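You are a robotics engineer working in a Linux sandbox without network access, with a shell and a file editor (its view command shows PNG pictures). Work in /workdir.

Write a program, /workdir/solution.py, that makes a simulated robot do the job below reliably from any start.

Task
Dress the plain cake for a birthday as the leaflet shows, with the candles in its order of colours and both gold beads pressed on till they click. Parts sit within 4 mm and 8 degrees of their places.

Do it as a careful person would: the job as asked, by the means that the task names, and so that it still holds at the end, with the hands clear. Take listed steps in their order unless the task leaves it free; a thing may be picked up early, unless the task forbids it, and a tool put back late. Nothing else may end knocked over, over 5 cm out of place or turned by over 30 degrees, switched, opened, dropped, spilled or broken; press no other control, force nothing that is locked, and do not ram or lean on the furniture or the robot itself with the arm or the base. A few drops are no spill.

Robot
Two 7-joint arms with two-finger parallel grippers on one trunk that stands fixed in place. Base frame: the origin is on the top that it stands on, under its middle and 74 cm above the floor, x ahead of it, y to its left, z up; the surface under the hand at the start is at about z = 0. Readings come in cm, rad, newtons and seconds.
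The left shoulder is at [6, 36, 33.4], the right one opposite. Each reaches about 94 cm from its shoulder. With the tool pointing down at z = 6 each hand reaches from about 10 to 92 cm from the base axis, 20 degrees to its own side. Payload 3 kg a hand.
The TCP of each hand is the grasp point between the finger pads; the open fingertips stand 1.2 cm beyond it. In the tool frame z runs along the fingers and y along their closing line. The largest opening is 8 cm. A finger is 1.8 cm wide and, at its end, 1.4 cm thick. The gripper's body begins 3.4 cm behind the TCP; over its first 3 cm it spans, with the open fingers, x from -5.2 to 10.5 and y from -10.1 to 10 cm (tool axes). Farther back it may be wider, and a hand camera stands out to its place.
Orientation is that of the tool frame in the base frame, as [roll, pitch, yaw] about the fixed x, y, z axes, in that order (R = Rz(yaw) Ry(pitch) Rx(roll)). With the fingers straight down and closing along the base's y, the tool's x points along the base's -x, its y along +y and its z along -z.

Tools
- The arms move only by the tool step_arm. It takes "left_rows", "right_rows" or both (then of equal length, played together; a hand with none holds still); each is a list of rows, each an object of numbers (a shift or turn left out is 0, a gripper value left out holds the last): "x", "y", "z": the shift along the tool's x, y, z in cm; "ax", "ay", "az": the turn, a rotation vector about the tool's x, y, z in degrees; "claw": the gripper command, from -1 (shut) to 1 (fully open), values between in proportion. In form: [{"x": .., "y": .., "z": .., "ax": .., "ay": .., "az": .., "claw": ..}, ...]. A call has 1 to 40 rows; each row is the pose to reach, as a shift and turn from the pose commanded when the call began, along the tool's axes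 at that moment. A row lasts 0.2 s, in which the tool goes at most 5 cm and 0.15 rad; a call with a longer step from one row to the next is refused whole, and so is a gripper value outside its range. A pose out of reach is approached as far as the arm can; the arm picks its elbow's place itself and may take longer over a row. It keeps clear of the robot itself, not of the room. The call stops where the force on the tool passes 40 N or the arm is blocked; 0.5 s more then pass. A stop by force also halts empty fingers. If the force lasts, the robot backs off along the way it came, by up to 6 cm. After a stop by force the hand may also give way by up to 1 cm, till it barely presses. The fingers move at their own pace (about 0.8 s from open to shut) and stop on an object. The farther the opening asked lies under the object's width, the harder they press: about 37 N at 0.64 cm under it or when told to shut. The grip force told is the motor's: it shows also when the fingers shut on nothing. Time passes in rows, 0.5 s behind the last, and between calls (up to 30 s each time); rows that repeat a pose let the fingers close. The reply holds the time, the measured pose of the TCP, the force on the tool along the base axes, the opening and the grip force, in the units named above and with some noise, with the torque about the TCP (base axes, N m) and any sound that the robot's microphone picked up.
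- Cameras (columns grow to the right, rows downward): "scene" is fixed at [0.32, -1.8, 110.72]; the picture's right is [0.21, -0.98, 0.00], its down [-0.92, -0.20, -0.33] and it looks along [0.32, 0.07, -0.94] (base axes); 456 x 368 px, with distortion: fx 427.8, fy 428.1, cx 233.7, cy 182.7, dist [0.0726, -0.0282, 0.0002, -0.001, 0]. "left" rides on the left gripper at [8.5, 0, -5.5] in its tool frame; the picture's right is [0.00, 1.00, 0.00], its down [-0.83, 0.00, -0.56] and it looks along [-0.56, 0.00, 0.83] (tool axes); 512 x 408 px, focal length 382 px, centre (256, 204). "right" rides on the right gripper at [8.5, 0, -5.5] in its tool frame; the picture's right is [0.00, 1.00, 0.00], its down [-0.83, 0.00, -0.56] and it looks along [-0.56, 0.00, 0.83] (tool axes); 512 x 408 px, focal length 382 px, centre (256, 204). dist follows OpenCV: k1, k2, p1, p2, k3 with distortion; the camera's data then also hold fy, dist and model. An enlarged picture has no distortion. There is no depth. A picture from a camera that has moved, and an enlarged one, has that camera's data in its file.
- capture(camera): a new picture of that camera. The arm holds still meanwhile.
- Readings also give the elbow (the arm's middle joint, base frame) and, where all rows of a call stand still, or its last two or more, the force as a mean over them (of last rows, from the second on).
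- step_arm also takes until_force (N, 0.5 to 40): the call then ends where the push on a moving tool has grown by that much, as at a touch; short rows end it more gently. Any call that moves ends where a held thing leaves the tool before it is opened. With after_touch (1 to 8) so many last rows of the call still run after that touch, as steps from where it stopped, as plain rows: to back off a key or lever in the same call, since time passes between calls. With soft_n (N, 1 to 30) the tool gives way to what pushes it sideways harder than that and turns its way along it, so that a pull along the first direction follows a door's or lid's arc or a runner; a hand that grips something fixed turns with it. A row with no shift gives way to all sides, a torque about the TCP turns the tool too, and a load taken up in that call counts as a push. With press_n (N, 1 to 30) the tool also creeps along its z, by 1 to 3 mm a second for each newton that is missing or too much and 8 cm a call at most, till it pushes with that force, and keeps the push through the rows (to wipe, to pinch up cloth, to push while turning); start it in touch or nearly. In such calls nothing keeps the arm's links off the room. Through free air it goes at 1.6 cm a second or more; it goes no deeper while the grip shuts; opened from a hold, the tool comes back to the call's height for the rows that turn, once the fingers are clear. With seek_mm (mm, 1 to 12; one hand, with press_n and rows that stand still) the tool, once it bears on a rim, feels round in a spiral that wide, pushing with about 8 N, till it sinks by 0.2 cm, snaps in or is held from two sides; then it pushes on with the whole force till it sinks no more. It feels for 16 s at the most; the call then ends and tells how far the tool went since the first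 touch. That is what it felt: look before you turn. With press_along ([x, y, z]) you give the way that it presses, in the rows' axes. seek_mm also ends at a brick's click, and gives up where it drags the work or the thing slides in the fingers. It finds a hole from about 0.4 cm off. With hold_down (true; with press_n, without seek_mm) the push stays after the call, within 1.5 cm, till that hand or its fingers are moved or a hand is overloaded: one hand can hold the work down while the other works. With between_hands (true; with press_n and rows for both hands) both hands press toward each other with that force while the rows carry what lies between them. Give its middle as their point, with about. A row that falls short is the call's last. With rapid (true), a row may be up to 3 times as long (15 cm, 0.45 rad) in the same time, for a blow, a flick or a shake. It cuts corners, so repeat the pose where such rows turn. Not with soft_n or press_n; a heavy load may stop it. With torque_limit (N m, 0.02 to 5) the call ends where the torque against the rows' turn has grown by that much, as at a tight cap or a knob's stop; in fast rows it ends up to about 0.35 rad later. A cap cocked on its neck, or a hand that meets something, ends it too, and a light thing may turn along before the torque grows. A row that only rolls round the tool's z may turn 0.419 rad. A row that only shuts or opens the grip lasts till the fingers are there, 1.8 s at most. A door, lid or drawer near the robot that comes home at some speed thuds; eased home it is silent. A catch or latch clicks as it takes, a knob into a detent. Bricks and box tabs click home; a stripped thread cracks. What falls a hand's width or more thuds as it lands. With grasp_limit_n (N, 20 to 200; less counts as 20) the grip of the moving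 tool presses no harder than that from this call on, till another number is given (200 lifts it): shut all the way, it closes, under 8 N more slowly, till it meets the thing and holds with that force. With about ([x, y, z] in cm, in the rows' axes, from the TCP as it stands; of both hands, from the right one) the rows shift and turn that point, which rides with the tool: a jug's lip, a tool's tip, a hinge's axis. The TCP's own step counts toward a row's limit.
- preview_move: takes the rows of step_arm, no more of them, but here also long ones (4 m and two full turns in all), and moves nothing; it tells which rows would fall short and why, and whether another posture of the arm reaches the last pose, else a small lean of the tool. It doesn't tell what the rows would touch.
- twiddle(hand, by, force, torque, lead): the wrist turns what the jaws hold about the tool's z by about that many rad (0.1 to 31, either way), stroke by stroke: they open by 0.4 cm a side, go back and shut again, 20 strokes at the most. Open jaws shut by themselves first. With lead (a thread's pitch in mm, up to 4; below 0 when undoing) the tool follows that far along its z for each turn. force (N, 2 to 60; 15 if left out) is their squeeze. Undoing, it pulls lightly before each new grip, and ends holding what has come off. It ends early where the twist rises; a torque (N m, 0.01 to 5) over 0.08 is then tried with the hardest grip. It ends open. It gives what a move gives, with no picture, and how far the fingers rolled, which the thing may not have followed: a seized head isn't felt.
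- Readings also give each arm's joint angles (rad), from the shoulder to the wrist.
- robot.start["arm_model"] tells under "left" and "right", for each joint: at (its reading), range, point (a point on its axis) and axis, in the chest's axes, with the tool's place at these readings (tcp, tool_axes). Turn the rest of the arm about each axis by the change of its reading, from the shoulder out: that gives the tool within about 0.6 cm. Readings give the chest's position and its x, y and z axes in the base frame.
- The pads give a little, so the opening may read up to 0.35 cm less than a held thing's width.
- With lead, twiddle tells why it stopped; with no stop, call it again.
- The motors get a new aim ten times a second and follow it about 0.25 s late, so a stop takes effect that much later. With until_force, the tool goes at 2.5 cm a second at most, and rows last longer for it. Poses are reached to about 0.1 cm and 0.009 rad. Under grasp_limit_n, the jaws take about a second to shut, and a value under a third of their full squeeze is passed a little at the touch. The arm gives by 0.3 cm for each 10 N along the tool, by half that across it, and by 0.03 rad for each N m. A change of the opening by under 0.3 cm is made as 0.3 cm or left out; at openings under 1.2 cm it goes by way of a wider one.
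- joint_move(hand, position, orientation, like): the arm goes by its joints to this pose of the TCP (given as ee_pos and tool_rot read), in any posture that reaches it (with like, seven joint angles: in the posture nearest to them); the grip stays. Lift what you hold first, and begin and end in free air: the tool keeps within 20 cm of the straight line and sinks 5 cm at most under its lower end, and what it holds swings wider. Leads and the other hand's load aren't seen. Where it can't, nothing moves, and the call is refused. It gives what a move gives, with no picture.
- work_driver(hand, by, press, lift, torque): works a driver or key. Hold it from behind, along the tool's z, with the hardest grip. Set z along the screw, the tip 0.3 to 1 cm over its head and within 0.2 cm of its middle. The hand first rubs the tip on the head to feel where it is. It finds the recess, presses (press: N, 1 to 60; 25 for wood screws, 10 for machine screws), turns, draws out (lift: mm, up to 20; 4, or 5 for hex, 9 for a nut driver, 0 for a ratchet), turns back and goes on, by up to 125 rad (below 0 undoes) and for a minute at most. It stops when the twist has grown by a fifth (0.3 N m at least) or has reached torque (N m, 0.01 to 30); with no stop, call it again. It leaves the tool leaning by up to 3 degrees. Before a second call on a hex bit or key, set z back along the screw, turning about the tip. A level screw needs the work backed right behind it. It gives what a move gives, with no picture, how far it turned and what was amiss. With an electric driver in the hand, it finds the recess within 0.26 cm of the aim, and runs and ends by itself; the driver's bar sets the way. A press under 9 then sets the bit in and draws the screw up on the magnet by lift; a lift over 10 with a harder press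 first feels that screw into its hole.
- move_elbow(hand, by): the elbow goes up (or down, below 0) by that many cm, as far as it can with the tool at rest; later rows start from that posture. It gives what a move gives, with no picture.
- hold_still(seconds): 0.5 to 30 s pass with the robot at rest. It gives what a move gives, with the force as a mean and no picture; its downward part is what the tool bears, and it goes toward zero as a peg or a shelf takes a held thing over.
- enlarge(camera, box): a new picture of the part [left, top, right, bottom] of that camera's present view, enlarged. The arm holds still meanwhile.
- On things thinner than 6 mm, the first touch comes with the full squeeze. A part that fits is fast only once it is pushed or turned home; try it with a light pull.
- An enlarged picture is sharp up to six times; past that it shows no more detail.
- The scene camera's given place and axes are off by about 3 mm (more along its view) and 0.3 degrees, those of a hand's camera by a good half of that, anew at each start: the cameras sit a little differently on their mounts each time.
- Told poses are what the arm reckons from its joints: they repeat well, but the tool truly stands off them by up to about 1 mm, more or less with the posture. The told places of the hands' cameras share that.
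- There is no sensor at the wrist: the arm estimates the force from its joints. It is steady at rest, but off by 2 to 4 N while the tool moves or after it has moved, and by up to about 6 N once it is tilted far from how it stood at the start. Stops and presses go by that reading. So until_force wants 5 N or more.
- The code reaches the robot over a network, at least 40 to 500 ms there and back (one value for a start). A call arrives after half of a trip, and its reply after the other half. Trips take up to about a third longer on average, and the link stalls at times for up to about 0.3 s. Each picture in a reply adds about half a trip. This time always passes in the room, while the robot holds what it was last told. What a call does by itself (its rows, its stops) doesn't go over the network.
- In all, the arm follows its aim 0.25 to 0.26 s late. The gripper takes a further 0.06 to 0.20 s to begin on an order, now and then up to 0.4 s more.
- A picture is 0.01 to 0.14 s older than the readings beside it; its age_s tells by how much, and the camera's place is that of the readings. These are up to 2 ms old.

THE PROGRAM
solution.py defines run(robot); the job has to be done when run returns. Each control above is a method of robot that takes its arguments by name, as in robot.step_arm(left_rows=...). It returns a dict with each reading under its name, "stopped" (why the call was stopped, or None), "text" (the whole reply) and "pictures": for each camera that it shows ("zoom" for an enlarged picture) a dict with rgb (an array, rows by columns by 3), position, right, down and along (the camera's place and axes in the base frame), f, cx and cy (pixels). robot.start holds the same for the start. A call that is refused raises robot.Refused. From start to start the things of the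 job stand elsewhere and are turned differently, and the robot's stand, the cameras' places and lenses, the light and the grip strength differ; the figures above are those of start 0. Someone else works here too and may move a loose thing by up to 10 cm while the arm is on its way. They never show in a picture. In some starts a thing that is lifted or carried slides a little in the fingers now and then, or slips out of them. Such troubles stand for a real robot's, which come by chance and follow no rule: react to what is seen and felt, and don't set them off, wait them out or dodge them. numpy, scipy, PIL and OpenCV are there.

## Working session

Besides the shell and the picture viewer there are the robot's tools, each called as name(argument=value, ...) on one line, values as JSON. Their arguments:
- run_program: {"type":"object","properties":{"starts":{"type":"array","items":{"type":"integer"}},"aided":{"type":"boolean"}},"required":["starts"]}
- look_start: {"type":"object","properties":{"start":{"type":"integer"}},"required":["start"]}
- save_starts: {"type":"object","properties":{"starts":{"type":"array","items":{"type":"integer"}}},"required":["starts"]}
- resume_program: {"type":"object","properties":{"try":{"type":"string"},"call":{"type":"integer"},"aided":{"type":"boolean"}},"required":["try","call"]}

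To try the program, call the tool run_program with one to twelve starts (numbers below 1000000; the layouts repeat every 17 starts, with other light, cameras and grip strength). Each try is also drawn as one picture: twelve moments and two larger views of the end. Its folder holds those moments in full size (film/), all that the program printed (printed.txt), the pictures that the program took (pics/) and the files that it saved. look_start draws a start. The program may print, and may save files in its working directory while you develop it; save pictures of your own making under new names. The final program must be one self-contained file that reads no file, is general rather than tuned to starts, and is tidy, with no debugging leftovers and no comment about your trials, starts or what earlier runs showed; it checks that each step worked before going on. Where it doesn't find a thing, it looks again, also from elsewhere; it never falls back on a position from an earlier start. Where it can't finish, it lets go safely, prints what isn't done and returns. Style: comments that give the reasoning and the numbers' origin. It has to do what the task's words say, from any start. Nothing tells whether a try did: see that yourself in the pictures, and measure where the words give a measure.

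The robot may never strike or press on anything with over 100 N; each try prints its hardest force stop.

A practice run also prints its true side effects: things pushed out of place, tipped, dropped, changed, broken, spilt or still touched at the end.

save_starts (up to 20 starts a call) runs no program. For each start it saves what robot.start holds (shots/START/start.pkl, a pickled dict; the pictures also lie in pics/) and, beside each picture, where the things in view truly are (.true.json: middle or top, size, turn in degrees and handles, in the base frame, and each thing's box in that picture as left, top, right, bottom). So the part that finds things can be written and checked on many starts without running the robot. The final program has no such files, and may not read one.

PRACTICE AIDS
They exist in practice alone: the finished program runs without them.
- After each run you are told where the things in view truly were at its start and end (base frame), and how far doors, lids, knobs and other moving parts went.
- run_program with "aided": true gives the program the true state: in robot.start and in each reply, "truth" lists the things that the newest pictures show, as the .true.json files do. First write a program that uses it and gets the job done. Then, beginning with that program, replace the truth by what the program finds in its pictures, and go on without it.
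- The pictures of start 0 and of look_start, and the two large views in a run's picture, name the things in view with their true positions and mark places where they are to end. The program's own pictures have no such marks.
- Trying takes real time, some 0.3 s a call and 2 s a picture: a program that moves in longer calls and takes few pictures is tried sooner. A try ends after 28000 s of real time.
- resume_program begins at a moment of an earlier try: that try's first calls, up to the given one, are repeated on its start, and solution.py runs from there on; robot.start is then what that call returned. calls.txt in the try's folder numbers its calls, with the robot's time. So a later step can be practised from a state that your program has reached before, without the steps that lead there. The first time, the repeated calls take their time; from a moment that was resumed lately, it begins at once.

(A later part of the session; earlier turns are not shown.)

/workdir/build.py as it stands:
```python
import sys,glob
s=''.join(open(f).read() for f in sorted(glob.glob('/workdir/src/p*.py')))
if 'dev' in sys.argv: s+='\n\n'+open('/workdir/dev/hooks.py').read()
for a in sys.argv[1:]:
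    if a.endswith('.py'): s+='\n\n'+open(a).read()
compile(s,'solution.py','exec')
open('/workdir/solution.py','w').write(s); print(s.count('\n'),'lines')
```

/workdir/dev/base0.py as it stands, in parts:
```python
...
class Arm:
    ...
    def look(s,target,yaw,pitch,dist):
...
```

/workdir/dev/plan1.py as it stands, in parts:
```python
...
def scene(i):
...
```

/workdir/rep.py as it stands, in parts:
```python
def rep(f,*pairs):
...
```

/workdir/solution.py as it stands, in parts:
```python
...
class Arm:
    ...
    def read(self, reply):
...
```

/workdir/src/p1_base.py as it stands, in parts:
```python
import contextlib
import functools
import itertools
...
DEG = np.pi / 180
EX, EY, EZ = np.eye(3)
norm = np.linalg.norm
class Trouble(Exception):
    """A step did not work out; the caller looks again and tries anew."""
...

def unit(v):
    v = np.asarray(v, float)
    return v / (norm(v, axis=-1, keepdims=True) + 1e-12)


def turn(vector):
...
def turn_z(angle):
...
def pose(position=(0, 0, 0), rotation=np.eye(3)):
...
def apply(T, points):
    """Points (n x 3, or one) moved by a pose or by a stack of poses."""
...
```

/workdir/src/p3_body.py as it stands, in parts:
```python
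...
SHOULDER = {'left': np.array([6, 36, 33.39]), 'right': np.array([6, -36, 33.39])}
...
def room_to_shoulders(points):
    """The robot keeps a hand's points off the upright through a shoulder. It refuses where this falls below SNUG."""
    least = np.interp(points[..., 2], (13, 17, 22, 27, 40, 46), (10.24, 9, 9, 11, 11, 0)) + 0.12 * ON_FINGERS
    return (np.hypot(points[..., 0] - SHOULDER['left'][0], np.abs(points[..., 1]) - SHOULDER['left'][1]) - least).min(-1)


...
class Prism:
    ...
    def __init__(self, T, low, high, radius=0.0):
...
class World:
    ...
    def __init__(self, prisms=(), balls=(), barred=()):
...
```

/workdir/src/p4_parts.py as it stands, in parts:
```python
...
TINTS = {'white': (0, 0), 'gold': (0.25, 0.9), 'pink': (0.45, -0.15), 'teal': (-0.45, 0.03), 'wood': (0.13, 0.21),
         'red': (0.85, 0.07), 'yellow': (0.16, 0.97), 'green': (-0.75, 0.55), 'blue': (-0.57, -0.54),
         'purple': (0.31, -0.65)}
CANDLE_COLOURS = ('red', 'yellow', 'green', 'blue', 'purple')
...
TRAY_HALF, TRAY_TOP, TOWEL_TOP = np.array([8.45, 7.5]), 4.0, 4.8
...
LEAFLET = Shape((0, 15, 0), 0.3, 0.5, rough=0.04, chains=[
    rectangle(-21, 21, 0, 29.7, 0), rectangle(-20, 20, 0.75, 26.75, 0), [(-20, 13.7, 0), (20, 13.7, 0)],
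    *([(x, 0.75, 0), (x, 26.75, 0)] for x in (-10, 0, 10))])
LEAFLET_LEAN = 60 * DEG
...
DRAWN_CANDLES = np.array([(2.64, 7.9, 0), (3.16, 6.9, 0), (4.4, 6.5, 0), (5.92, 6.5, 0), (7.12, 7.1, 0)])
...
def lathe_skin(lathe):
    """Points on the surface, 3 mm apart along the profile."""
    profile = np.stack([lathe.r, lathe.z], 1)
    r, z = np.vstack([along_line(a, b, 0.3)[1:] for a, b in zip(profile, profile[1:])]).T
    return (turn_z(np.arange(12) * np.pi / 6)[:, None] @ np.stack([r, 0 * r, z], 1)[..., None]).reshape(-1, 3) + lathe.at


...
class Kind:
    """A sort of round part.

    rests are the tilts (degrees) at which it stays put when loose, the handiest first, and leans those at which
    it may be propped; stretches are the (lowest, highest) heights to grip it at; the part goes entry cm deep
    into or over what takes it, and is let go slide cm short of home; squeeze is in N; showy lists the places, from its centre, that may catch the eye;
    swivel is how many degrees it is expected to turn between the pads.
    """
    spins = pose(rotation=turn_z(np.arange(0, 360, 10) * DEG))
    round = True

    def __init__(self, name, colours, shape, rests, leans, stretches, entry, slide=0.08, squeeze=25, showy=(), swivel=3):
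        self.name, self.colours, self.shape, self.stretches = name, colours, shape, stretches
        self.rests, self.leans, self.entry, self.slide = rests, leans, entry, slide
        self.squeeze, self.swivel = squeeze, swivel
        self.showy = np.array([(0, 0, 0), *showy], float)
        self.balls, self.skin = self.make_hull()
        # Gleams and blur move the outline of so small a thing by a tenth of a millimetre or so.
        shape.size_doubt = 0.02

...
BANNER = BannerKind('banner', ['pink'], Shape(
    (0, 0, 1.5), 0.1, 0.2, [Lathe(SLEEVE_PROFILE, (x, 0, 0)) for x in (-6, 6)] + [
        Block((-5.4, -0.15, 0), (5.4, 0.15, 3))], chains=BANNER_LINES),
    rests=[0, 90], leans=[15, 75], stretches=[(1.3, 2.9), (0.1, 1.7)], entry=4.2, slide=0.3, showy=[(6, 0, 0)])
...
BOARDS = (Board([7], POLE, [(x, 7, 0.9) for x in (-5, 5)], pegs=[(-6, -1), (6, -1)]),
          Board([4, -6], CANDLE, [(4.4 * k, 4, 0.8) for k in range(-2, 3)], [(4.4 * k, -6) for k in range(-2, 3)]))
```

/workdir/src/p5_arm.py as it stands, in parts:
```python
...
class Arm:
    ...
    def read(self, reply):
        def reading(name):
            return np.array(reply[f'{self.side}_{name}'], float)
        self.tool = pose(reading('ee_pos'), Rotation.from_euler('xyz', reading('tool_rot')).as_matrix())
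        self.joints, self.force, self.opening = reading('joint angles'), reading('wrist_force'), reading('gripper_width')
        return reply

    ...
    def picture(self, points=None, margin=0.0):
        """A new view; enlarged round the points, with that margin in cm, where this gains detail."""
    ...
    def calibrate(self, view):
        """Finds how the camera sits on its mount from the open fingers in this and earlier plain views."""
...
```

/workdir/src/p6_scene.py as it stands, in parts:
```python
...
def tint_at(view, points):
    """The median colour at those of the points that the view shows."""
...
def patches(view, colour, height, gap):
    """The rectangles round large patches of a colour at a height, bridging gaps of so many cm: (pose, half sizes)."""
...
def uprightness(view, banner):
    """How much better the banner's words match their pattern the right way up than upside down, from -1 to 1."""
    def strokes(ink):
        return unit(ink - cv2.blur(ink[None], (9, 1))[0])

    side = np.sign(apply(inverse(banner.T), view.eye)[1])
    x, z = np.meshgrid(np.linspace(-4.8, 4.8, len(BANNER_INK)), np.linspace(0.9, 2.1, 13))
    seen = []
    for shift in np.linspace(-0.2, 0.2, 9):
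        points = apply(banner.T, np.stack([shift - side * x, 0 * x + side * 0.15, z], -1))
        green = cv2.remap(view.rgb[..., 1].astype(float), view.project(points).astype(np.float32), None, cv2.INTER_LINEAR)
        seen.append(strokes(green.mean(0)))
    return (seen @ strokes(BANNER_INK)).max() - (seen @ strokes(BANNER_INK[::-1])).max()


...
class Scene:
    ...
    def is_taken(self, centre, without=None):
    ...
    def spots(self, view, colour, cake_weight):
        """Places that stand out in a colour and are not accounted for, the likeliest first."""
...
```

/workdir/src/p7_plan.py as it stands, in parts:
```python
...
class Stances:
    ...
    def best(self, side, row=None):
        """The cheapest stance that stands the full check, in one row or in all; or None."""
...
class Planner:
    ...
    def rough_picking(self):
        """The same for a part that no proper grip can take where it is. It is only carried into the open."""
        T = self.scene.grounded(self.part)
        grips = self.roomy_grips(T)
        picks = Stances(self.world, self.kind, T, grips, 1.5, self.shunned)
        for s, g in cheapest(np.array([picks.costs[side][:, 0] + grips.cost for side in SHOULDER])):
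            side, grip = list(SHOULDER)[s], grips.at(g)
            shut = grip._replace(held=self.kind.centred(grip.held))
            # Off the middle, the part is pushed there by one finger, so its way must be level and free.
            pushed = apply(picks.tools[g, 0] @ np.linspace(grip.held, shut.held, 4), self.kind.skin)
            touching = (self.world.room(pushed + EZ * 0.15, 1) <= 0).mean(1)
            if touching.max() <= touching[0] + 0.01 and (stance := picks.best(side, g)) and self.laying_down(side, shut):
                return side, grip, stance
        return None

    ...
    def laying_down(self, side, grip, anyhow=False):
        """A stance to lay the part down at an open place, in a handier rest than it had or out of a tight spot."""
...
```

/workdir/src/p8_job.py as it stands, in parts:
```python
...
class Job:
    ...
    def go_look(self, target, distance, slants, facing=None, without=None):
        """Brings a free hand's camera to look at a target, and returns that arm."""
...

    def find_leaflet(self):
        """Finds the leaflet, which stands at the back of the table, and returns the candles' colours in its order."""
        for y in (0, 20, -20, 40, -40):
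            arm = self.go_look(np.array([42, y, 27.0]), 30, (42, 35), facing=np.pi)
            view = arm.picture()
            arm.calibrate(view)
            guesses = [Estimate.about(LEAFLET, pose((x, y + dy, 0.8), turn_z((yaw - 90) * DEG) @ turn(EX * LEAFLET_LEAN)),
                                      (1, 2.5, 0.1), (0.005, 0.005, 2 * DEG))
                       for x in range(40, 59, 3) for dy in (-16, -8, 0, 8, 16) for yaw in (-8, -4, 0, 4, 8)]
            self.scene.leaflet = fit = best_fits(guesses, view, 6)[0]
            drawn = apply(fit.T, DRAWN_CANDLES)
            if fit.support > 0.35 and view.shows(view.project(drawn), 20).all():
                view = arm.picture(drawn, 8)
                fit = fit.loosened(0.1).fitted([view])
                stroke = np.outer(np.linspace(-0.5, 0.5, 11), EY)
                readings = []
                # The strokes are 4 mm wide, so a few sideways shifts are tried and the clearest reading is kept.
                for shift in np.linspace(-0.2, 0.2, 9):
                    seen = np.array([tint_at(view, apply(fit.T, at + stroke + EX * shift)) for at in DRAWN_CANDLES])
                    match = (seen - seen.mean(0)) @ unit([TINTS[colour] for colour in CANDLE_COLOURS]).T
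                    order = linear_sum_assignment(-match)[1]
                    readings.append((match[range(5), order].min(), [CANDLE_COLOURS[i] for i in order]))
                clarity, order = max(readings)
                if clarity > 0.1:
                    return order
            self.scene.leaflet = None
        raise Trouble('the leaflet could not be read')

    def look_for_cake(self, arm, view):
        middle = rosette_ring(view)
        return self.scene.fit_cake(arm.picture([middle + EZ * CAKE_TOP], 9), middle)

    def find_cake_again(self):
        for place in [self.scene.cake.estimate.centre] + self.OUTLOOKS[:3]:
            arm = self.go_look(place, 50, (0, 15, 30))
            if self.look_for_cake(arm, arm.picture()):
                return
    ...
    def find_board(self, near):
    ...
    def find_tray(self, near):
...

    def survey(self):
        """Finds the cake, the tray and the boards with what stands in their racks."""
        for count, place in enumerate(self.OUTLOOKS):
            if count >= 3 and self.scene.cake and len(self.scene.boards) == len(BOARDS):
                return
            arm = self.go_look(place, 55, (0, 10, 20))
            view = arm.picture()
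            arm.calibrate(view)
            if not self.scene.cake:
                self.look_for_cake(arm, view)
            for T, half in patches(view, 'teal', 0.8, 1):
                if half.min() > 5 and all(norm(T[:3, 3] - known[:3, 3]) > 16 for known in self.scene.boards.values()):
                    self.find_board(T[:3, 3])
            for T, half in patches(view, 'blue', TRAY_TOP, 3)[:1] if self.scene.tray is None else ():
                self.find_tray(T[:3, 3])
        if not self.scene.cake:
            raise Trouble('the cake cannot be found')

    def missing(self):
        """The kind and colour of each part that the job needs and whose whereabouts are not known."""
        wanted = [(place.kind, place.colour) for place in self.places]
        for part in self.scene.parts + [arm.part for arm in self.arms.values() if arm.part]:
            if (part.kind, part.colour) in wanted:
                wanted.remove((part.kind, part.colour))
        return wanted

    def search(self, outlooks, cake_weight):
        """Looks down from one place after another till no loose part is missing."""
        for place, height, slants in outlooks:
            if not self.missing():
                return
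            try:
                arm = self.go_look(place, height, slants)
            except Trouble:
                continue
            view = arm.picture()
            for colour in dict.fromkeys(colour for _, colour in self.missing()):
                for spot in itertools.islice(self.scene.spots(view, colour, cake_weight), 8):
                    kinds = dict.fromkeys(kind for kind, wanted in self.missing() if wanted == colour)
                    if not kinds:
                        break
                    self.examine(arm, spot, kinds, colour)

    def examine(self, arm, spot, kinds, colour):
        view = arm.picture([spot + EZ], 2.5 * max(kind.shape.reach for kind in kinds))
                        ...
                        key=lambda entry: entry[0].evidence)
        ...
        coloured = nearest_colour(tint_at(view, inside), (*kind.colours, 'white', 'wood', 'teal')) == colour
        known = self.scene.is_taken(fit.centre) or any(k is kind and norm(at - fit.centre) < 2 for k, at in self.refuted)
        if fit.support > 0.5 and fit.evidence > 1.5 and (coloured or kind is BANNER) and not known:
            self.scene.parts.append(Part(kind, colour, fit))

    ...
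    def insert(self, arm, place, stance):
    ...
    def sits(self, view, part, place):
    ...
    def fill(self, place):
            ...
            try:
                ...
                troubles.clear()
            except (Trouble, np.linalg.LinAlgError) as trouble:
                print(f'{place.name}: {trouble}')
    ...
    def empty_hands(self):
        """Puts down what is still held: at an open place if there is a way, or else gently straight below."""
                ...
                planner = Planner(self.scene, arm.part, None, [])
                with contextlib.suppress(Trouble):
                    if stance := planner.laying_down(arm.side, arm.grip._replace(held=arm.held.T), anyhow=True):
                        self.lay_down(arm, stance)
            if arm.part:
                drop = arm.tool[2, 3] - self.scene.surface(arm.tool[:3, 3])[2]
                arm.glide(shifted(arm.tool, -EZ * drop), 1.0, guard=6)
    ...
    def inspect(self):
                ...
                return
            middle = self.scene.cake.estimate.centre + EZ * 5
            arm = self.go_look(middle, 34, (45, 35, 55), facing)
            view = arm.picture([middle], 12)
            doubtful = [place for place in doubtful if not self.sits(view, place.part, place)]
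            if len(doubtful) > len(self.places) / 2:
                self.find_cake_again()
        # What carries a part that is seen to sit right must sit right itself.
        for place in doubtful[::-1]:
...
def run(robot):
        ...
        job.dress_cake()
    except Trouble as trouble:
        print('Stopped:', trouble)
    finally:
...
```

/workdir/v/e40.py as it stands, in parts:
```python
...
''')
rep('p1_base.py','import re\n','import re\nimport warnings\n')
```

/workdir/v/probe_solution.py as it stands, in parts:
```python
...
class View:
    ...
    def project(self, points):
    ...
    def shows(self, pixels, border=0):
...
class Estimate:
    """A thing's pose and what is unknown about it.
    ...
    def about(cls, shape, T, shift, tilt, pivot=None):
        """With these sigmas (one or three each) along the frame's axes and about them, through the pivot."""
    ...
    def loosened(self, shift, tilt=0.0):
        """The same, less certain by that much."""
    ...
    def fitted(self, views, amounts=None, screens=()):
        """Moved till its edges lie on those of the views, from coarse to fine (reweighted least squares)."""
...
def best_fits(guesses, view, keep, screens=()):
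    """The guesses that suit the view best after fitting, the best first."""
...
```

```bash
cd /workdir; L(){ sed 's/  */ /g' runs/$1/log.txt | awk -v a=$2 -v b=$3 '$1>=a && $1<=b' | grep -v -e go_look -e examine -e REFUSED | cut -c1-150; }; L 038_start0 756 792; echo; L 038_start0 826 860; n=$(grep -m1 'not where it was' runs/038_start13/log.txt | awk '{print $1}'); echo; L 038_start13 $((n-8)) $((n+22))
```

```text
 757 1241 150 follow candle True d [-0.29 -0.13 0.03] [38.28 40.1 4.34] t0 s0.81 e4.3 err [-0.22 -0.2 -0.06] t0
 759 1243 150 follow candle True d [0.02 0. 0.02] [38.3 40.11 4.35] t0 s0.81 e5.2 err [-0.2 -0.19 -0.05] t0
 761 1248 150 shut_on -> 0.95 of 0.94
 764 1252 150 insert left [37.9 9.4 13.8] p30 y-150
 768 1257 151 see_load -> True s0.82 d[-0.03 0. 0. ] a0.9 err [-0.24 -0.18 -0.06] t0
 768 1257 151 follow holder True d [-0. 0.05 -0.01] [37.61 9.18 7.3 ] t0 s0.77 e5.2 err [ 0.01 -0.02 0. ] t0
 771 1261 152 see_load -> True s0.80 d[-0.02 -0. -0.01] a0.8 err [-0.28 -0.11 -0.05] t1
 772 1265 152 STOPPED step_arm stopped in row 11 (left hand): the force on the tool changed by as much as was asked; the commanded pose now lies on th
 772 1265 152 push_home -> (np.False_, array([0.07, 0.03, 1.13]), array([-2.8, -1.5, 3. ]))
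 774 1268 152 TROUBLE in insert it did not go in
 775 1269 152 insert left [37.8 9.5 13.8] p29 y-119
 778 1272 152 see_load -> True s0.77 d[-0.02 -0. -0.02] a0.6 err [-0.2 -0.2 -0.03] t1
 778 1272 152 follow holder True d [-0.05 0.03 -0. ] [37.57 9.17 7.31] t0 s0.74 e4.9 err [-0.03 -0.03 0.01] t0
 781 1276 153 see_load -> True s0.80 d[-0.01 -0. -0.03] a0.6 err [-0.14 -0.21 0.01] t1
 783 1278 153 see_load -> True s0.83 d[-0.01 -0. -0.04] a0.5 err [-0.15 -0.21 -0.01] t1
 786 1285 153 push_home -> (np.True_, array([-0.07, -0.07, 0.12]), array([-0.6, 0.4, 2.5]))
 790 1290 154 follow candle True d [ 0.01 -0.02 -0.01] [37.58 9.15 11.45] t0 s0.79 e5.4 err [-0.02 -0.05 0.05] t0
 790 1290 154 sits -> ('yellow candle', True, '[37.58 9.15 11.45] t0 s0.79 e5.4', array([ 0.01, -0.02, -0.01]), 'err [-0.02 -0.05 0.05] t0')
 790 1290 154 fill ===== blue candle
 790 1290 154 pick candle
 790 1290 155 picking -> left [38.6 31.4 7. ] p10 y-42 held [-1. 0. 6.22] a10 rise [0. 0. 2.5]

 826 1347 159 shut_on -> 0.92 of 0.94
 829 1351 159 insert left [39.9 5.8 14.3] p20 y-80
 833 1360 160 see_load -> True s0.79 d[-0.01 0.01 0. ] a0.2 err [ 0.02 -0.06 0.02] t0
 833 1360 160 follow holder True d [-0.01 -0. -0.01] [39.86 5.91 7.31] t0 s0.64 e3.6 err [-0.04 -0.09 0.01] t0
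 836 1364 160 see_load -> True s0.81 d[-0.01 0.01 -0.01] a0.3 err [-0.03 -0.04 0.08] t1
 838 1370 160 push_home -> (np.True_, array([-0.02, 0.05, 0.05]), array([-1. , -1.3, 0.5]))
 842 1375 160 follow candle False d [0. 0. 0.] [39.87 5.91 11.46] t0 s0.00 e0.0 err [ 0.07 -0.09 0.06] t0
 842 1375 160 sits -> ('red candle', False, '[39.87 5.91 11.46] t0 s0.00 e0.0', array([0., 0., 0.]), 'err [ 0.07 -0.09 0.06] t0')
 842 1375 160 TROUBLE in insert it is not seen to sit right
 842 1375 160 pick candle
 842 1375 160 study candle [39.87 5.91 11.46] t0 s0.00 e0.0
 849 1385 162 study -> [39.78 5.75 11.12] t1 s0.77 e5.6 err [-0.02 -0.25 -0.28] t0
 849 1385 162 fill ===== purple candle
 849 1385 162 pick candle
 849 1385 163 picking -> left [38.7 35.8 7. ] p20 y-170 held [1.98 0. 5.99] a20 rise [0. 0. 2.5]
 853 1393 163 follow candle True d [-0.08 0.07 0.1 ] [38.45 35.89 4.41] t0 s0.80 e4.3 err [-0.05 -0.01 0.01] t0
 855 1395 163 follow candle True d [-0.01 0.01 0.01] [38.44 35.89 4.41] t0 s0.81 e5.0 err [-0.06 -0.01 0.01] t0
 857 1400 163 shut_on -> 0.88 of 0.94
 860 1404 163 insert left [28. 6. 14.2] p20 y-110

 237 370 65 insert left [39.6 5.8 19.8] p90 y-120
 242 379 66 see_load -> True s0.89 d[0.02 0.01 0.03] a0.3 err [-0.12 -0.12 0.09] t1
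 242 379 66 follow pole False d [0. 0. 0.] [39.23 5.15 12.75] t0 s0.00 e0.0 err [-0.07 -0.05 0.05] t0
 243 381 66 TROUBLE in insert its place is not where it was
 250 393 67 insert left [39.4 6.1 19.7] p90 y-131
 255 405 68 see_load -> True s0.83 d[0.02 0.01 0.04] a0.4 err [-0.14 -0.19 0.08] t1
 255 405 68 follow pole True d [-0.04 -0.06 0. ] [39.34 5.32 12.7 ] t0 s0.59 e0.6 err [0.04 0.12 0. ] t0
 258 410 68 see_load -> True s0.72 d[-0. 0.01 0.03] a0.5 err [-0.12 -0.09 0.2 ] t1
 260 411 69 see_load -> True s0.70 d[-0.01 0.01 0.03] a0.6 err [-0.12 -0.11 0.2 ] t1
```

```bash
cd /workdir; cat src/p2_fit.py
```

```text
# ---------------------------------------------------------------- edge models
# Things are found by laying the edges of a model over a picture and moving the model till they agree.

class Lathe:
    """A solid of revolution about z. Its profile runs from the axis at the foot round to the axis at the top.

    A profile row is (radius, height, crease, rough): crease weighs the circle there where it is no outline
    (0: not seen), and rough is how far the real surface strays from the model up to the next row.
    """
    CELL = 0.02

    def __init__(self, profile, at=(0, 0, 0)):
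        self.profile, self.at = np.array(profile, float), np.array(at, float)
        self.r, self.z, self.crease, self.rough = self.profile.T
        self.normal = unit(np.stack([np.diff(self.z), -np.diff(self.r)], 1))
        self.low = np.array([-self.r.max(), -self.r.max(), self.z.min()]) + at
        self.high = np.array([self.r.max(), self.r.max(), self.z.max()]) + at
        outline = np.stack([self.r, self.z - self.z.min()], 1) / self.CELL
        section = np.zeros(np.ceil(outline.max(0)[::-1]).astype(int) + 2, np.uint8)
        cv2.fillPoly(section, [np.round(outline).astype(np.int32)], 1)
        # Shrunk by two cells, so that a point on the surface does not hide itself.
        self.section = cv2.erode(np.pad(section, ((2, 0), (0, 0))), np.ones((5, 5), np.uint8))[2:] > 0

    def radius_at(self, heights):
        """The outer radius at these heights, 0 beyond the ends."""
        share = (np.asarray(heights)[..., None] - self.z[:-1]) / (np.diff(self.z) + 1e-9)
        return np.where((share >= 0) & (share <= 1), self.r[:-1] + share * np.diff(self.r), 0).max(-1)

    def edges(self, eye, step):
        """Rows of (point, tangent, weight, rough) for outlines and creases, hidden or not."""
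        eye = eye - self.at
        reach, bearing = np.hypot(eye[0], eye[1]) + 1e-9, np.arctan2(eye[1], eye[0])
        out, up = self.normal.T
        # A face is turned to the eye where out * reach * cos(azimuth - bearing) exceeds this.
        level = out * self.r[:-1] + up * (self.z[:-1] - eye[2])
        rows = []
        for i in np.flatnonzero(np.abs(level) < out * reach):
            count = max(1, round(np.hypot(self.r[i + 1] - self.r[i], self.z[i + 1] - self.z[i]) / step))
            for azimuth in bearing + np.arccos(level[i] / (out[i] * reach)) * np.array([1, -1]):
                a, b = ([self.r[k] * np.cos(azimuth), self.r[k] * np.sin(azimuth), self.z[k]] for k in (i, i + 1))
                rows.append(line_edges(a, b, count, 1, self.rough[i]))
        for i in range(1, len(self.r) - 1):
            circle = circle_edges((0, 0, self.z[i]), self.r[i], step, 1, max(self.rough[i - 1:i + 1]))
            toward = (circle[:, 0] * eye[0] + circle[:, 1] * eye[1]) / self.r[i]
            before, after = out[i - 1] * toward > level[i - 1], out[i] * toward > level[i]
            convex = out[i - 1] * up[i] > up[i - 1] * out[i]
            circle[:, 6] = np.where(before & after, self.crease[i], (before ^ after) & convex)
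            rows.append(circle[circle[:, 6] > 0])
        rows = np.vstack(rows)
        rows[:, :3] += self.at
        return rows

    def hides(self, points, eye):
        way = unit(eye - points)
        near, far = slab(points, way, self.low, self.high)
        hidden = np.zeros(len(points), bool)
        hit = far > near
        t = near[hit, None] + (far - near)[hit, None] * np.linspace(0.02, 0.98, 32)
        p = points[hit, None] + way[hit, None] * t[..., None] - self.at
        row = np.clip(np.round((p[..., 2] - self.z.min()) / self.CELL).astype(int), 0, len(self.section) - 1)
        column = np.round(np.hypot(p[..., 0], p[..., 1]) / self.CELL).astype(int)
        hidden[hit] = self.section[row, np.minimum(column, self.section.shape[1] - 1)].any(1)
        return hidden


class Block:
    """A box that hides what lies behind it."""

    def __init__(self, low, high):
        self.low, self.high = np.array(low, float), np.array(high, float)

    def hides(self, points, eye):
        near, far = slab(points, unit(eye - points), self.low + 0.02, self.high - 0.02)
        return (far > near) & (near < norm(eye - points, axis=1))


def slab(start, way, low, high):
    """How far along each ray it enters and leaves a box."""
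    way = np.where(np.abs(way) < 1e-9, 1e-9, way)
    a, b = (np.asarray(low) - start) / way, (np.asarray(high) - start) / way
    return np.maximum(np.minimum(a, b).max(1), 0), np.maximum(a, b).min(1)


def line_edges(a, b, count, weight, rough):
    a, b = np.asarray(a, float), np.asarray(b, float)
    rows = np.empty((count, 8))
    rows[:, :3] = a + (b - a) * ((np.arange(count) + 0.5) / count)[:, None]
    rows[:, 3:6], rows[:, 6], rows[:, 7] = (b - a) / count, weight, rough
    return rows


def circle_edges(centre, radius, step, weight, rough):
    count = max(8, round(2 * np.pi * radius / step))
    a = np.arange(count) * 2 * np.pi / count
    rows = np.zeros((count, 8))
    rows[:, 0], rows[:, 1] = radius * np.cos(a), radius * np.sin(a)
    rows[:, 3], rows[:, 4] = -rows[:, 1] * 2 * np.pi / count, rows[:, 0] * 2 * np.pi / count
    rows[:, :3] += centre
    rows[:, 6], rows[:, 7] = weight, rough
    return rows


class Shape:
    """Solids and drawn edges of one rigid thing. grain (cm) is the finest detail needed to recognise it."""

    def __init__(self, centre, grain, step, solids=(), chains=(), circles=(), rough=0.0):
        self.centre, self.grain, self.step, self.solids = np.array(centre, float), grain, step, list(solids)
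        self.size_doubt = 0.0       # the share by which it may look larger or smaller than the model
        drawn = [line_edges(a, b, max(1, round(norm(np.subtract(b, a)) / step)), 1, rough)
                 for chain in chains for a, b in zip(chain, chain[1:])]
        drawn += [circle_edges(at, radius, step, 1, rough) for at, radius in circles]
        self.drawn = np.vstack(drawn + [np.zeros((0, 8))])
        extremes = np.vstack([self.drawn[:, :3]] + [corners(solid.low, solid.high) for solid in self.solids])
        self.box = corners(extremes.min(0), extremes.max(0))
        self.reach = norm(extremes - self.centre, axis=1).max()

    def hides(self, T, points, eye):
        back = inverse(T)
        points, eye = apply(back, points), apply(back, eye)
        hidden = np.zeros(len(points), bool)
        for solid in self.solids:
            hidden |= solid.hides(points, eye)
        return hidden

    def visible_edges(self, T, eye, screens):
        """The edges, in the base frame, that neither the thing itself nor a (shape, pose) in screens hides."""
        own_eye = apply(inverse(T), eye)
        rows = np.vstack([self.drawn] + [s.edges(own_eye, self.step) for s in self.solids if isinstance(s, Lathe)])
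        rows[:, :3], rows[:, 3:6] = apply(T, rows[:, :3]), rows[:, 3:6] @ T[:3, :3].T
        sight = unit(apply(T, self.centre) - eye)
        for shape, place in [(self, T)] + screens:
            if norm(np.cross(apply(place, shape.centre) - eye, sight)) < shape.reach + self.reach:
                rows = rows[~shape.hides(place, rows[:, :3], eye)]
        return rows


class View:
    """A picture with its camera's pose (x right, y down, z ahead) and the things known to be in the way."""
    # Brightness and two colour differences. Colour counts more, because shadows change it least.
    CHANNELS = np.array([[1 / 3, 1 / 3, 1 / 3], [1.1, -1.1, 0], [0.55, 0.55, -1.1]], np.float32)

    def __init__(self, rgb, camera, f, middle, screens=()):
        self.rgb, self.camera, self.f, self.middle = rgb, camera, f, np.array(middle, float)
        self.eye, self.size, self.screens = camera[:3, 3], np.array(rgb.shape[1::-1]), list(screens)
        self._levels, self._maps = {}, {}

    def project(self, points):
        p = apply(inverse(self.camera), points)
        return self.middle + self.f * p[..., :2] / np.maximum(p[..., 2:], 0.1)

    def ray(self, pixels):
        p = (np.asarray(pixels, float) - self.middle) / self.f
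        return np.concatenate([p, np.ones_like(p[..., :1])], -1) @ self.camera[:3, :3].T

    def on_level(self, pixels, height):
        ray = self.ray(pixels)
        return self.eye + ray * (height - self.eye[2]) / np.minimum(ray[..., 2:], -1e-3)

    def shows(self, pixels, border=0):
        return ((pixels >= border) & (pixels <= self.size - 1 - border)).all(-1)

    def pixels_per_cm(self, point):
        return self.f / max((point - self.eye) @ self.camera[:3, 2], 1)

    def slopes(self, level):
        """Colour gradients relative to the brightness, in the picture shrunk by 2 ** level."""
        if level not in self._levels:
            small = cv2.resize(self.rgb.astype(np.float32), None, fx=0.5 ** level, fy=0.5 ** level,
                               interpolation=cv2.INTER_AREA)
            image = cv2.GaussianBlur(cv2.transform(small, self.CHANNELS), (0, 0), 0.7 if level else 1.0)
            light = cv2.blur(image[..., 0], (7, 7))[..., None] + 25
            gx, gy = (cv2.Sobel(image, -1, dx, 1 - dx, scale=1 / 8) / light for dx in (1, 0))
            self._levels[level] = np.stack([(gx * gx).sum(2), (gx * gy).sum(2), (gy * gy).sum(2)], -1)
        return self._levels[level]

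    def edge_maps(self, level):
        """For 12 directions of an edge's normal: how clearly such an edge runs within a pixel of each place."""
        if level not in self._maps:
            maps = [clearness(edge_strength(self.slopes(level), np.cos(a), np.sin(a)))
                    for a in np.arange(12) * np.pi / 12]
            self._maps[level] = np.array([cv2.GaussianBlur(m, (0, 0), 0.6) for m in maps], np.float32)
        return self._maps[level]

    def pixel_motion(self, points, pivot):
        """How the pixels of points move with a shift and a small turn about the pivot: n x 2 x 6."""
        p = apply(inverse(self.camera), points)
        axes = self.camera[:3, :3].T
        shift = self.f / p[:, 2, None, None] * (axes[:2] - (p[:, :2] / p[:, 2:])[..., None] * axes[2])
        return np.concatenate([shift, np.cross((points - pivot)[:, None], shift)], 2)


def edge_strength(slopes, nx, ny):
    """The gradient across an edge with this normal, less the gradient along it."""
    xx, xy, yy = np.moveaxis(slopes, -1, 0)
    across = np.maximum(xx * nx * nx + 2 * xy * nx * ny + yy * ny * ny, 0)
    return np.maximum(np.sqrt(across) - 1.5 * np.sqrt(np.maximum(xx + yy - across, 0)), 0)


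def clearness(strength):
    """0 for grain and shading (about 1 % a pixel), near 1 for a real edge (5 % and more)."""
    return strength ** 2 / (strength ** 2 + 0.025 ** 2)


class Estimate:
    """A thing's pose and what is unknown about it.

    The columns of spread are one-sigma changes (shift, then turn about the shape's centre). What no column
    holds stays fixed: that is how "stands on the table" or "lies between the pads" is told to the fit.
    """

    def __init__(self, shape, T, spread):
        self.shape, self.T, self.spread = shape, T, spread
        self.support = 0.0      # the share of the model's visible edges that the last picture bore out
        self.evidence = 0.0     # cm of edge borne out less cm of edge missed, over all pictures
        self.exposed = 0.0      # cm of edge that the last picture should have shown

    @classmethod
    def about(cls, shape, T, shift, tilt, pivot=None):
        """With these sigmas (one or three each) along the frame's axes and about them, through the pivot."""
        spread = np.diag(np.concatenate([np.broadcast_to(shift, 3), np.broadcast_to(tilt, 3)]))
        if pivot is not None:
            spread[:3, 3:] = np.cross(spread[3:, 3:], apply(T, shape.centre) - pivot).T
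        return cls(shape, T, spread)

    @property
    def centre(self):
        return apply(self.T, self.shape.centre)

    def changed(self, amounts, spread=None):
        change, pivot = self.spread @ amounts, self.centre
        T = pose(pivot + change[:3], turn(change[3:])) @ shifted(self.T, -pivot)
        out = Estimate(self.shape, T, self.spread if spread is None else spread)
        out.support, out.evidence = self.support, self.evidence
        return out

    def moved(self, by):
        out = Estimate(self.shape, by @ self.T, np.kron(np.eye(2), by[:3, :3]) @ self.spread)
        out.support, out.evidence = self.support, self.evidence
        return out

    def favoured(self, evidence):
        self.evidence = evidence
        return self

    def loosened(self, shift, tilt=0.0):
        """The same, less certain by that much."""
        wider = np.hstack([self.spread, Estimate.about(self.shape, self.T, shift, tilt).spread])
        return self.changed(np.zeros(self.spread.shape[1]), np.linalg.qr(wider.T, mode='r').T)

    def with_point_at(self, point, height, sigma):
        """Updated by the knowledge that this point of it lies at that height."""
        row = np.append(EZ, np.cross(point - self.centre, EZ)) @ self.spread / sigma
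        cover = np.linalg.inv(np.outer(row, row) + np.eye(len(row)))
        return self.changed(cover @ row * (height - point[2]) / sigma, self.spread @ np.linalg.cholesky(cover))

    def in_view(self, view, screens):
        """Visible edges: points, pixels, normals in the picture, weights (cm as seen) and roughness (pixels)."""
        rows = self.shape.visible_edges(self.T, view.eye, view.screens + list(screens))
        pixels = view.project(rows[:, :3])
        rows, pixels = rows[view.shows(pixels, 3)], pixels[view.shows(pixels, 3)]
        run, scale = view.project(rows[:, :3] + rows[:, 3:6]) - pixels, view.pixels_per_cm(self.centre)
        normals = unit(np.stack([run[:, 1], -run[:, 0]], 1))
        return rows[:, :3], pixels, normals, rows[:, 6] * norm(run, axis=1) / scale, rows[:, 7] * scale

    def coarse_level(self, view):
        return int(max(0, np.round(np.log2(view.pixels_per_cm(self.centre) * self.shape.grain))))

    def slid(self, view, screens=()):
        """Shifted across the picture, within three sigmas, to where most edges agree; with a rough score."""
        level = self.coarse_level(view)
        maps, k = view.edge_maps(level), 0.5 ** level
        _, pixels, normals, weights, _ = self.in_view(view, screens)
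        motion = view.pixel_motion(self.centre[None], self.centre)[0] @ self.spread * k
        cover = motion @ motion.T + 0.5 * np.eye(2)
        rx, ry = np.minimum(np.ceil(3 * np.sqrt(np.diag(cover))), 60).astype(int)
        maps = np.pad(maps, ((0, 0), (ry, ry + 1), (rx, rx + 1)))
        bins = np.round(np.arctan2(normals[:, 1], normals[:, 0]) * 12 / np.pi).astype(int) % 12
        score = np.zeros((2 * ry + 1, 2 * rx + 1), np.float32)
        for (x, y), b, w in zip(np.round((pixels + 0.5) * k - 0.5).astype(int), bins, weights):
            score += w * maps[b, y:y + 2 * ry + 1, x:x + 2 * rx + 1]
        shifts = np.stack(np.meshgrid(np.arange(-rx, rx + 1), np.arange(-ry, ry + 1)), -1)
        oddness = (shifts @ np.linalg.inv(cover) * shifts).sum(2)
        score -= (0.35 + 0.01 * oddness) * weights.sum()
        best = np.unravel_index(np.argmax(score), score.shape)
        return motion.T @ np.linalg.solve(cover - 0.49 * np.eye(2), shifts[best]), score[best]

    def fitted(self, views, amounts=None, screens=()):
        """Moved till its edges lie on those of the views, from coarse to fine (reweighted least squares)."""
        # An error in size looks like one in distance. So a shift along the line of sight is fitted too, and dropped.
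        seeming = np.append(self.shape.size_doubt * (self.centre - views[0].eye), np.zeros(3))
        free, count = Estimate(self.shape, self.T, np.column_stack([self.spread, seeming])), self.spread.shape[1] + 1
        amounts = np.zeros(count) if amounts is None else np.append(amounts, 0)
        for finer, window in ((0, 2.5), (0, 1.5), (1, 2.0), (1, 1.5), (2, 2.0), (3, 1.5), (3, 1.2)):
            now = free.changed(amounts)
            found = [now.offsets(view, screens, max(0, now.coarse_level(view) - finer), window) for view in views]
            motion, offset, weight, clear, scale = (np.concatenate(column) for column in zip(*found))
            motion = motion @ free.spread
            # Neighbouring edge points err alike, so all together count as 30 independent ones.
            trust = 30 * weight * clear / (weight.sum() + 1e-9)
            step = np.zeros(count)
            for width in (3.0, 2.0, 1.5):
                w = trust / (1 + ((offset - motion @ step) / width) ** 2) ** 2
                knowledge = motion.T * w @ motion + np.eye(count)
                step = np.linalg.solve(knowledge, motion.T @ (w * offset) - amounts)
            amounts = amounts + step
        borne_out = weight @ (clear / (1 + ((offset - motion @ step) / 1.5) ** 4))
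        out = self.changed(amounts[:-1], self.spread @ np.linalg.cholesky(np.linalg.inv(knowledge)[:-1, :-1]))
        out.support, out.exposed = borne_out / (weight.sum() + 1e-9), weight.sum()
        out.evidence += borne_out - weight.sum() * (0.4 + 0.005 * amounts @ amounts)
        return out

    def offsets(self, view, screens, level, window):
        """For each edge point, how far along its normal the picture's edge lies, in units of the expected error."""
        points, pixels, normals, weights, rough = self.in_view(view, screens)
        if not len(points):
            return np.zeros((0, 6)), *np.zeros((4, 0))
        k = 0.5 ** level
        window, error = np.hypot(window, rough * k), np.hypot(0.7, rough * k)
        steps = np.arange(-int(2.5 * window.max()) - 3, int(2.5 * window.max()) + 4)
        places = (((pixels + 0.5) * k - 0.5)[:, None] + steps[:, None] * normals[:, None]).astype(np.float32)
        slopes = cv2.remap(view.slopes(level), places, None, cv2.INTER_LINEAR)
        strength = edge_strength(slopes, normals[:, :1], normals[:, 1:])
        # An edge is a narrow peak; shading and gleams are wide, and cancel against their values 3 pixels aside.
        before, middle, after = strength[:, 2:-4], strength[:, 3:-3], strength[:, 4:-2]
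        sharp = np.maximum(middle - (strength[:, :-6] + strength[:, 6:]) / 2, 0)
        merit = ((middle >= before) & (middle > after)) * clearness(1.5 * sharp) * sharp ** 0.2
        merit *= np.exp(-0.5 * (steps[3:-3] / window[:, None]) ** 2)
        i = np.arange(len(points)), np.argmax(merit, 1)
        peak = 0.5 * (before[i] - after[i]) / np.minimum(before[i] - 2 * middle[i] + after[i], -1e-9)
        offset = steps[3:-3][i[1]] + np.clip(peak, -0.5, 0.5)
        motion = np.einsum('ni,nij->nj', normals, view.pixel_motion(points, self.centre)) * k
        return motion / error[:, None], offset / error, weights, clearness(1.5 * sharp[i]) * (merit[i] > 0), error


def best_fits(guesses, view, keep, screens=()):
    """The guesses that suit the view best after fitting, the best first."""
    slid = [(guess, *guess.slid(view, screens)) for guess in guesses]
    slid.sort(key=lambda entry: -entry[2] - entry[0].evidence)
    fits = [guess.fitted([view], amounts, screens) for guess, amounts, _ in slid[:keep]]
    return sorted(fits, key=lambda fit: -fit.evidence)
```

```bash
cd /workdir; python3 build.py; awk 'length>120{print FILENAME":"FNR": "length}' src/*.py; python3 -m pyflakes solution.py 2>&1 | head; python3 - <<'E'
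import ast,re,collections
s=open('/workdir/solution.py').read(); t=ast.parse(s)
names=set()
for n in ast.walk(t):
    if isinstance(n,(ast.FunctionDef,ast.ClassDef)): names.add(n.name)
    if isinstance(n,ast.Name) and isinstance(n.ctx,ast.Store): names.add(n.id)
    if isinstance(n,ast.Attribute) and isinstance(n.ctx,ast.Store): names.add(n.attr)
    if isinstance(n,ast.arg): names.add(n.arg)
loads=collections.Counter([n.id for n in ast.walk(t) if isinstance(n,ast.Name) and isinstance(n.ctx,ast.Load)]+[n.attr for n in ast.walk(t) if isinstance(n,ast.Attribute) and isinstance(n.ctx,ast.Load)])
print([n for n in names if not loads[n]])
E
```

```text
2491 lines
src/p3_body.py:92: 121
src/p4_parts.py:112: 121
src/p4_parts.py:127: 151
src/p4_parts.py:133: 121
src/p5_arm.py:31: 121
src/p6_scene.py:83: 122
src/p7_plan.py:347: 121
src/p8_job.py:114: 122
src/p8_job.py:212: 121
python3.13: No module named pyflakes
['_', '__add__']
```

```bash
cd /workdir; cat > v/e44.py <<'E'
import sys; sys.path.insert(0,'/workdir')
from rep import rep
rep('p1_base.py','import contextlib\n','''"""Dresses the cake as the leaflet shows: two poles, the banner, two beads, five holders and five candles.

The hands' cameras find each thing by fitting a model of its edges to their pictures. For each part a planner picks
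an arm and a grip that leave the hand room both where the part lies and where it belongs; a part that lies awkwardly
goes by way of the other hand, or is laid down anew. The part is measured in the fingers just before it goes in and
is looked at once it sits. After every step the next one is chosen afresh, so a part that has been moved, has slid or
has been dropped is simply looked for and taken again.
"""
import contextlib
''',
'''def unit(v):''','''# A picture with nothing in it to fit may also make the arithmetic fail; that too only calls for another look.
TROUBLES = (Trouble, ValueError, IndexError, cv2.error)


def unit(v):''')
rep('p3_body.py',
'''    return (np.hypot(points[..., 0] - SHOULDER['left'][0], np.abs(points[..., 1]) - SHOULDER['left'][1]) - least).min(-1)
''','''    x, y, _ = SHOULDER['left']
    return (np.hypot(points[..., 0] - x, np.abs(points[..., 1]) - y) - least).min(-1)
''')
rep('p4_parts.py',
'''    return (turn_z(np.arange(12) * np.pi / 6)[:, None] @ np.stack([r, 0 * r, z], 1)[..., None]).reshape(-1, 3) + lathe.at
''','''    return apply(pose(lathe.at, turn_z(np.arange(12) * np.pi / 6)), np.stack([r, 0 * r, z], 1)).reshape(-1, 3)
''',
'''    rests are the tilts (degrees) at which it stays put when loose, the handiest first, and leans those at which
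    it may be propped; stretches are the (lowest, highest) heights to grip it at; the part goes entry cm deep
    into or over what takes it, and is let go slide cm short of home; squeeze is in N; showy lists the places, from its centre, that may catch the eye;
    swivel is how many degrees it is expected to turn between the pads.
''','''    rests       the tilts (degrees) at which it stays put when loose, the handiest first
    leans       the tilts at which it may be propped against something
    stretches   the (lowest, highest) heights to grip it at
    entry       how deep it goes into or over what takes it
    slide       how far short of home it is let go
    squeeze     the grip's force in N
    showy       the places, from its centre, that may catch the eye
    swivel      how many degrees it is expected to turn between the pads
''',
'''    def __init__(self, name, colours, shape, rests, leans, stretches, entry, slide=0.08, squeeze=25, showy=(), swivel=3):
''','''    def __init__(self, name, colours, shape, rests, leans, stretches, entry, slide=0.08, squeeze=25, showy=(),
                 swivel=3):
''')
rep('p5_arm.py',
'''        self.joints, self.force, self.opening = reading('joint angles'), reading('wrist_force'), reading('gripper_width')
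''','''        self.joints, self.force, self.opening = map(reading, ('joint angles', 'wrist_force', 'gripper_width'))
''')
rep('p6_scene.py',
'''        green = cv2.remap(view.rgb[..., 1].astype(float), view.project(points).astype(np.float32), None, cv2.INTER_LINEAR)
''','''        pixels = view.project(points).astype(np.float32)
        green = cv2.remap(view.rgb[..., 1].astype(float), pixels, None, cv2.INTER_LINEAR)
''')
rep('p7_plan.py',
'''            if touching.max() <= touching[0] + 0.01 and (stance := picks.best(side, g)) and self.laying_down(side, shut):
''','''            stance = touching.max() <= touching[0] + 0.01 and picks.best(side, g)
            if stance and self.laying_down(side, shut):
''')
s=open('src/p8_job.py').read()
a=s.index('    def find_leaflet(self):'); b=s.index('    def look_for_cake(')
c=s.index('    def survey(self):'); d=s.index('    def missing(self):')
rep('p8_job.py',s[a:b],'''    def find_leaflet(self):
        """Finds the leaflet, which stands at the back of the table, and returns the candles' colours in its order."""
        for y in (0, 20, -20, 40, -40, 10, -10):
            with contextlib.suppress(*TROUBLES):
                return self.read_leaflet(y)
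            self.scene.leaflet = None
        raise Trouble('the leaflet could not be read')

    def read_leaflet(self, y):
        arm = self.go_look(np.array([42, y, 27.0]), 30, (42, 35), facing=np.pi)
        view = arm.picture()
        arm.calibrate(view)
        lean = turn(EX * LEAFLET_LEAN)
        guesses = [Estimate.about(LEAFLET, pose((x, y + dy, 0.8), turn_z((yaw - 90) * DEG) @ lean),
                                  (1, 2.5, 0.1), (0.005, 0.005, 2 * DEG))
                   for x in range(40, 59, 3) for dy in (-16, -8, 0, 8, 16) for yaw in (-8, -4, 0, 4, 8)]
        self.scene.leaflet = fit = best_fits(guesses, view, 6)[0]
        drawn = apply(fit.T, DRAWN_CANDLES)
        if fit.support <= 0.35 or not view.shows(view.project(drawn), 20).all():
            raise Trouble('the leaflet is not in view')
        view = arm.picture(drawn, 8)
        fit = fit.loosened(0.1).fitted([view])
        stroke = np.outer(np.linspace(-0.5, 0.5, 11), EY)
        readings = []
        # The strokes are 4 mm wide, so a few sideways shifts are tried and the clearest reading is kept.
        for shift in np.linspace(-0.2, 0.2, 9):
            seen = np.array([tint_at(view, apply(fit.T, at + stroke + EX * shift)) for at in DRAWN_CANDLES])
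            match = (seen - seen.mean(0)) @ unit([TINTS[colour] for colour in CANDLE_COLOURS]).T
            order = linear_sum_assignment(-match)[1]
            readings.append((match[range(5), order].min(), [CANDLE_COLOURS[i] for i in order]))
        clarity, order = max(readings)
        if clarity <= 0.1:
            raise Trouble('its colours are unclear')
        return order

''',
s[c:d],'''    def survey(self):
        """Finds the cake, the tray and the boards with what stands in their racks."""
        for count, place in enumerate(self.OUTLOOKS):
            if count >= 3 and self.scene.cake and len(self.scene.boards) == len(BOARDS):
                return
            with contextlib.suppress(*TROUBLES):
                self.survey_round(place)
        if not self.scene.cake:
            raise Trouble('the cake cannot be found')

    def survey_round(self, place):
        arm = self.go_look(place, 55, (0, 10, 20))
        view = arm.picture()
        arm.calibrate(view)
        if not self.scene.cake:
            self.look_for_cake(arm, view)
        for T, half in patches(view, 'teal', 0.8, 1):
            if half.min() > 5 and all(norm(T[:3, 3] - known[:3, 3]) > 16 for known in self.scene.boards.values()):
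                self.find_board(T[:3, 3])
        for T, half in patches(view, 'blue', TRAY_TOP, 3)[:1] if self.scene.tray is None else ():
            self.find_tray(T[:3, 3])

''',
'''            try:
                arm = self.go_look(place, height, slants)
            except Trouble:
                continue
            view = arm.picture()
            for colour in dict.fromkeys(colour for _, colour in self.missing()):
                for spot in itertools.islice(self.scene.spots(view, colour, cake_weight), 8):
                    kinds = dict.fromkeys(kind for kind, wanted in self.missing() if wanted == colour)
                    if not kinds:
                        break
                    self.examine(arm, spot, kinds, colour)
''','''            with contextlib.suppress(*TROUBLES):
                self.scan(self.go_look(place, height, slants), cake_weight)

    def scan(self, arm, cake_weight):
        view = arm.picture()
        for colour in dict.fromkeys(colour for _, colour in self.missing()):
            for spot in itertools.islice(self.scene.spots(view, colour, cake_weight), 8):
                kinds = dict.fromkeys(kind for kind, wanted in self.missing() if wanted == colour)
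                if not kinds:
                    break
                self.examine(arm, spot, kinds, colour)
''',
'''        known = self.scene.is_taken(fit.centre) or any(k is kind and norm(at - fit.centre) < 2 for k, at in self.refuted)
        if fit.support > 0.5 and fit.evidence > 1.5 and (coloured or kind is BANNER) and not known:
''','''        refuted = any(k is kind and norm(at - fit.centre) < 2 for k, at in self.refuted)
        new = not refuted and not self.scene.is_taken(fit.centre)
        if fit.support > 0.5 and fit.evidence > 1.5 and (coloured or kind is BANNER) and new:
''',
"            except (Trouble, np.linalg.LinAlgError) as trouble:","            except TROUBLES as trouble:",
'''            middle = self.scene.cake.estimate.centre + EZ * 5
            arm = self.go_look(middle, 34, (45, 35, 55), facing)
            view = arm.picture([middle], 12)
            doubtful = [place for place in doubtful if not self.sits(view, place.part, place)]
            if len(doubtful) > len(self.places) / 2:
                self.find_cake_again()
''','''            with contextlib.suppress(*TROUBLES):
                middle = self.scene.cake.estimate.centre + EZ * 5
                view = self.go_look(middle, 34, (45, 35, 55), facing).picture([middle], 12)
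                doubtful = [place for place in doubtful if not self.sits(view, place.part, place)]
                if len(doubtful) > len(self.places) / 2:
                    self.find_cake_again()
''',
'''                with contextlib.suppress(Trouble):
                    if stance''','''                with contextlib.suppress(*TROUBLES):
                    if stance''',
'''        with contextlib.suppress(Trouble):
            self.empty_hands()
        for arm in self.arms.values():
            with contextlib.suppress(Trouble):
''','''        with contextlib.suppress(*TROUBLES):
            self.empty_hands()
        for arm in self.arms.values():
            with contextlib.suppress(*TROUBLES):
''',
"    except Trouble as trouble:\n        print('Stopped:'","    except TROUBLES as trouble:\n        print('Stopped:'")
E
python3 v/e44.py; python3 build.py;  awk 'length>120{print FILENAME":"FNR": "length}' src/*.py; grep -n "except Trouble\|suppress(Trouble" src/*.py; for r in 038_start1; do timeout 500 python3 dev/replay.py $r; tail -2 v/replay.txt | cut -c1-150; done
```

```text
2523 lines
src/p5_arm.py:49:        with contextlib.suppress(Trouble), warnings.catch_warnings():
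src/p8_job.py:241:        except Trouble:
src/p8_job.py:253:            except Trouble:
src/p8_job.py:312:        except Trouble:
src/p8_job.py:358:        except Trouble:
diverged at 521: joint_move for hold_still
 519   778   78   study holder [ 19.13 -18.16   1.15] t100 s0.70 e9.0
 522   779   80 END
```

```bash
cd /workdir; sed -i '312s/except Trouble:/except TROUBLES:/;358s/except Trouble:/except TROUBLES:/' src/p8_job.py; python3 build.py; cp solution.py v/final040.py; grep -n -i -e "start [0-9]" -e trial -e "debug" -e "run [0-9]" -e truth -e "open(" solution.py
```

```text
2523 lines
```

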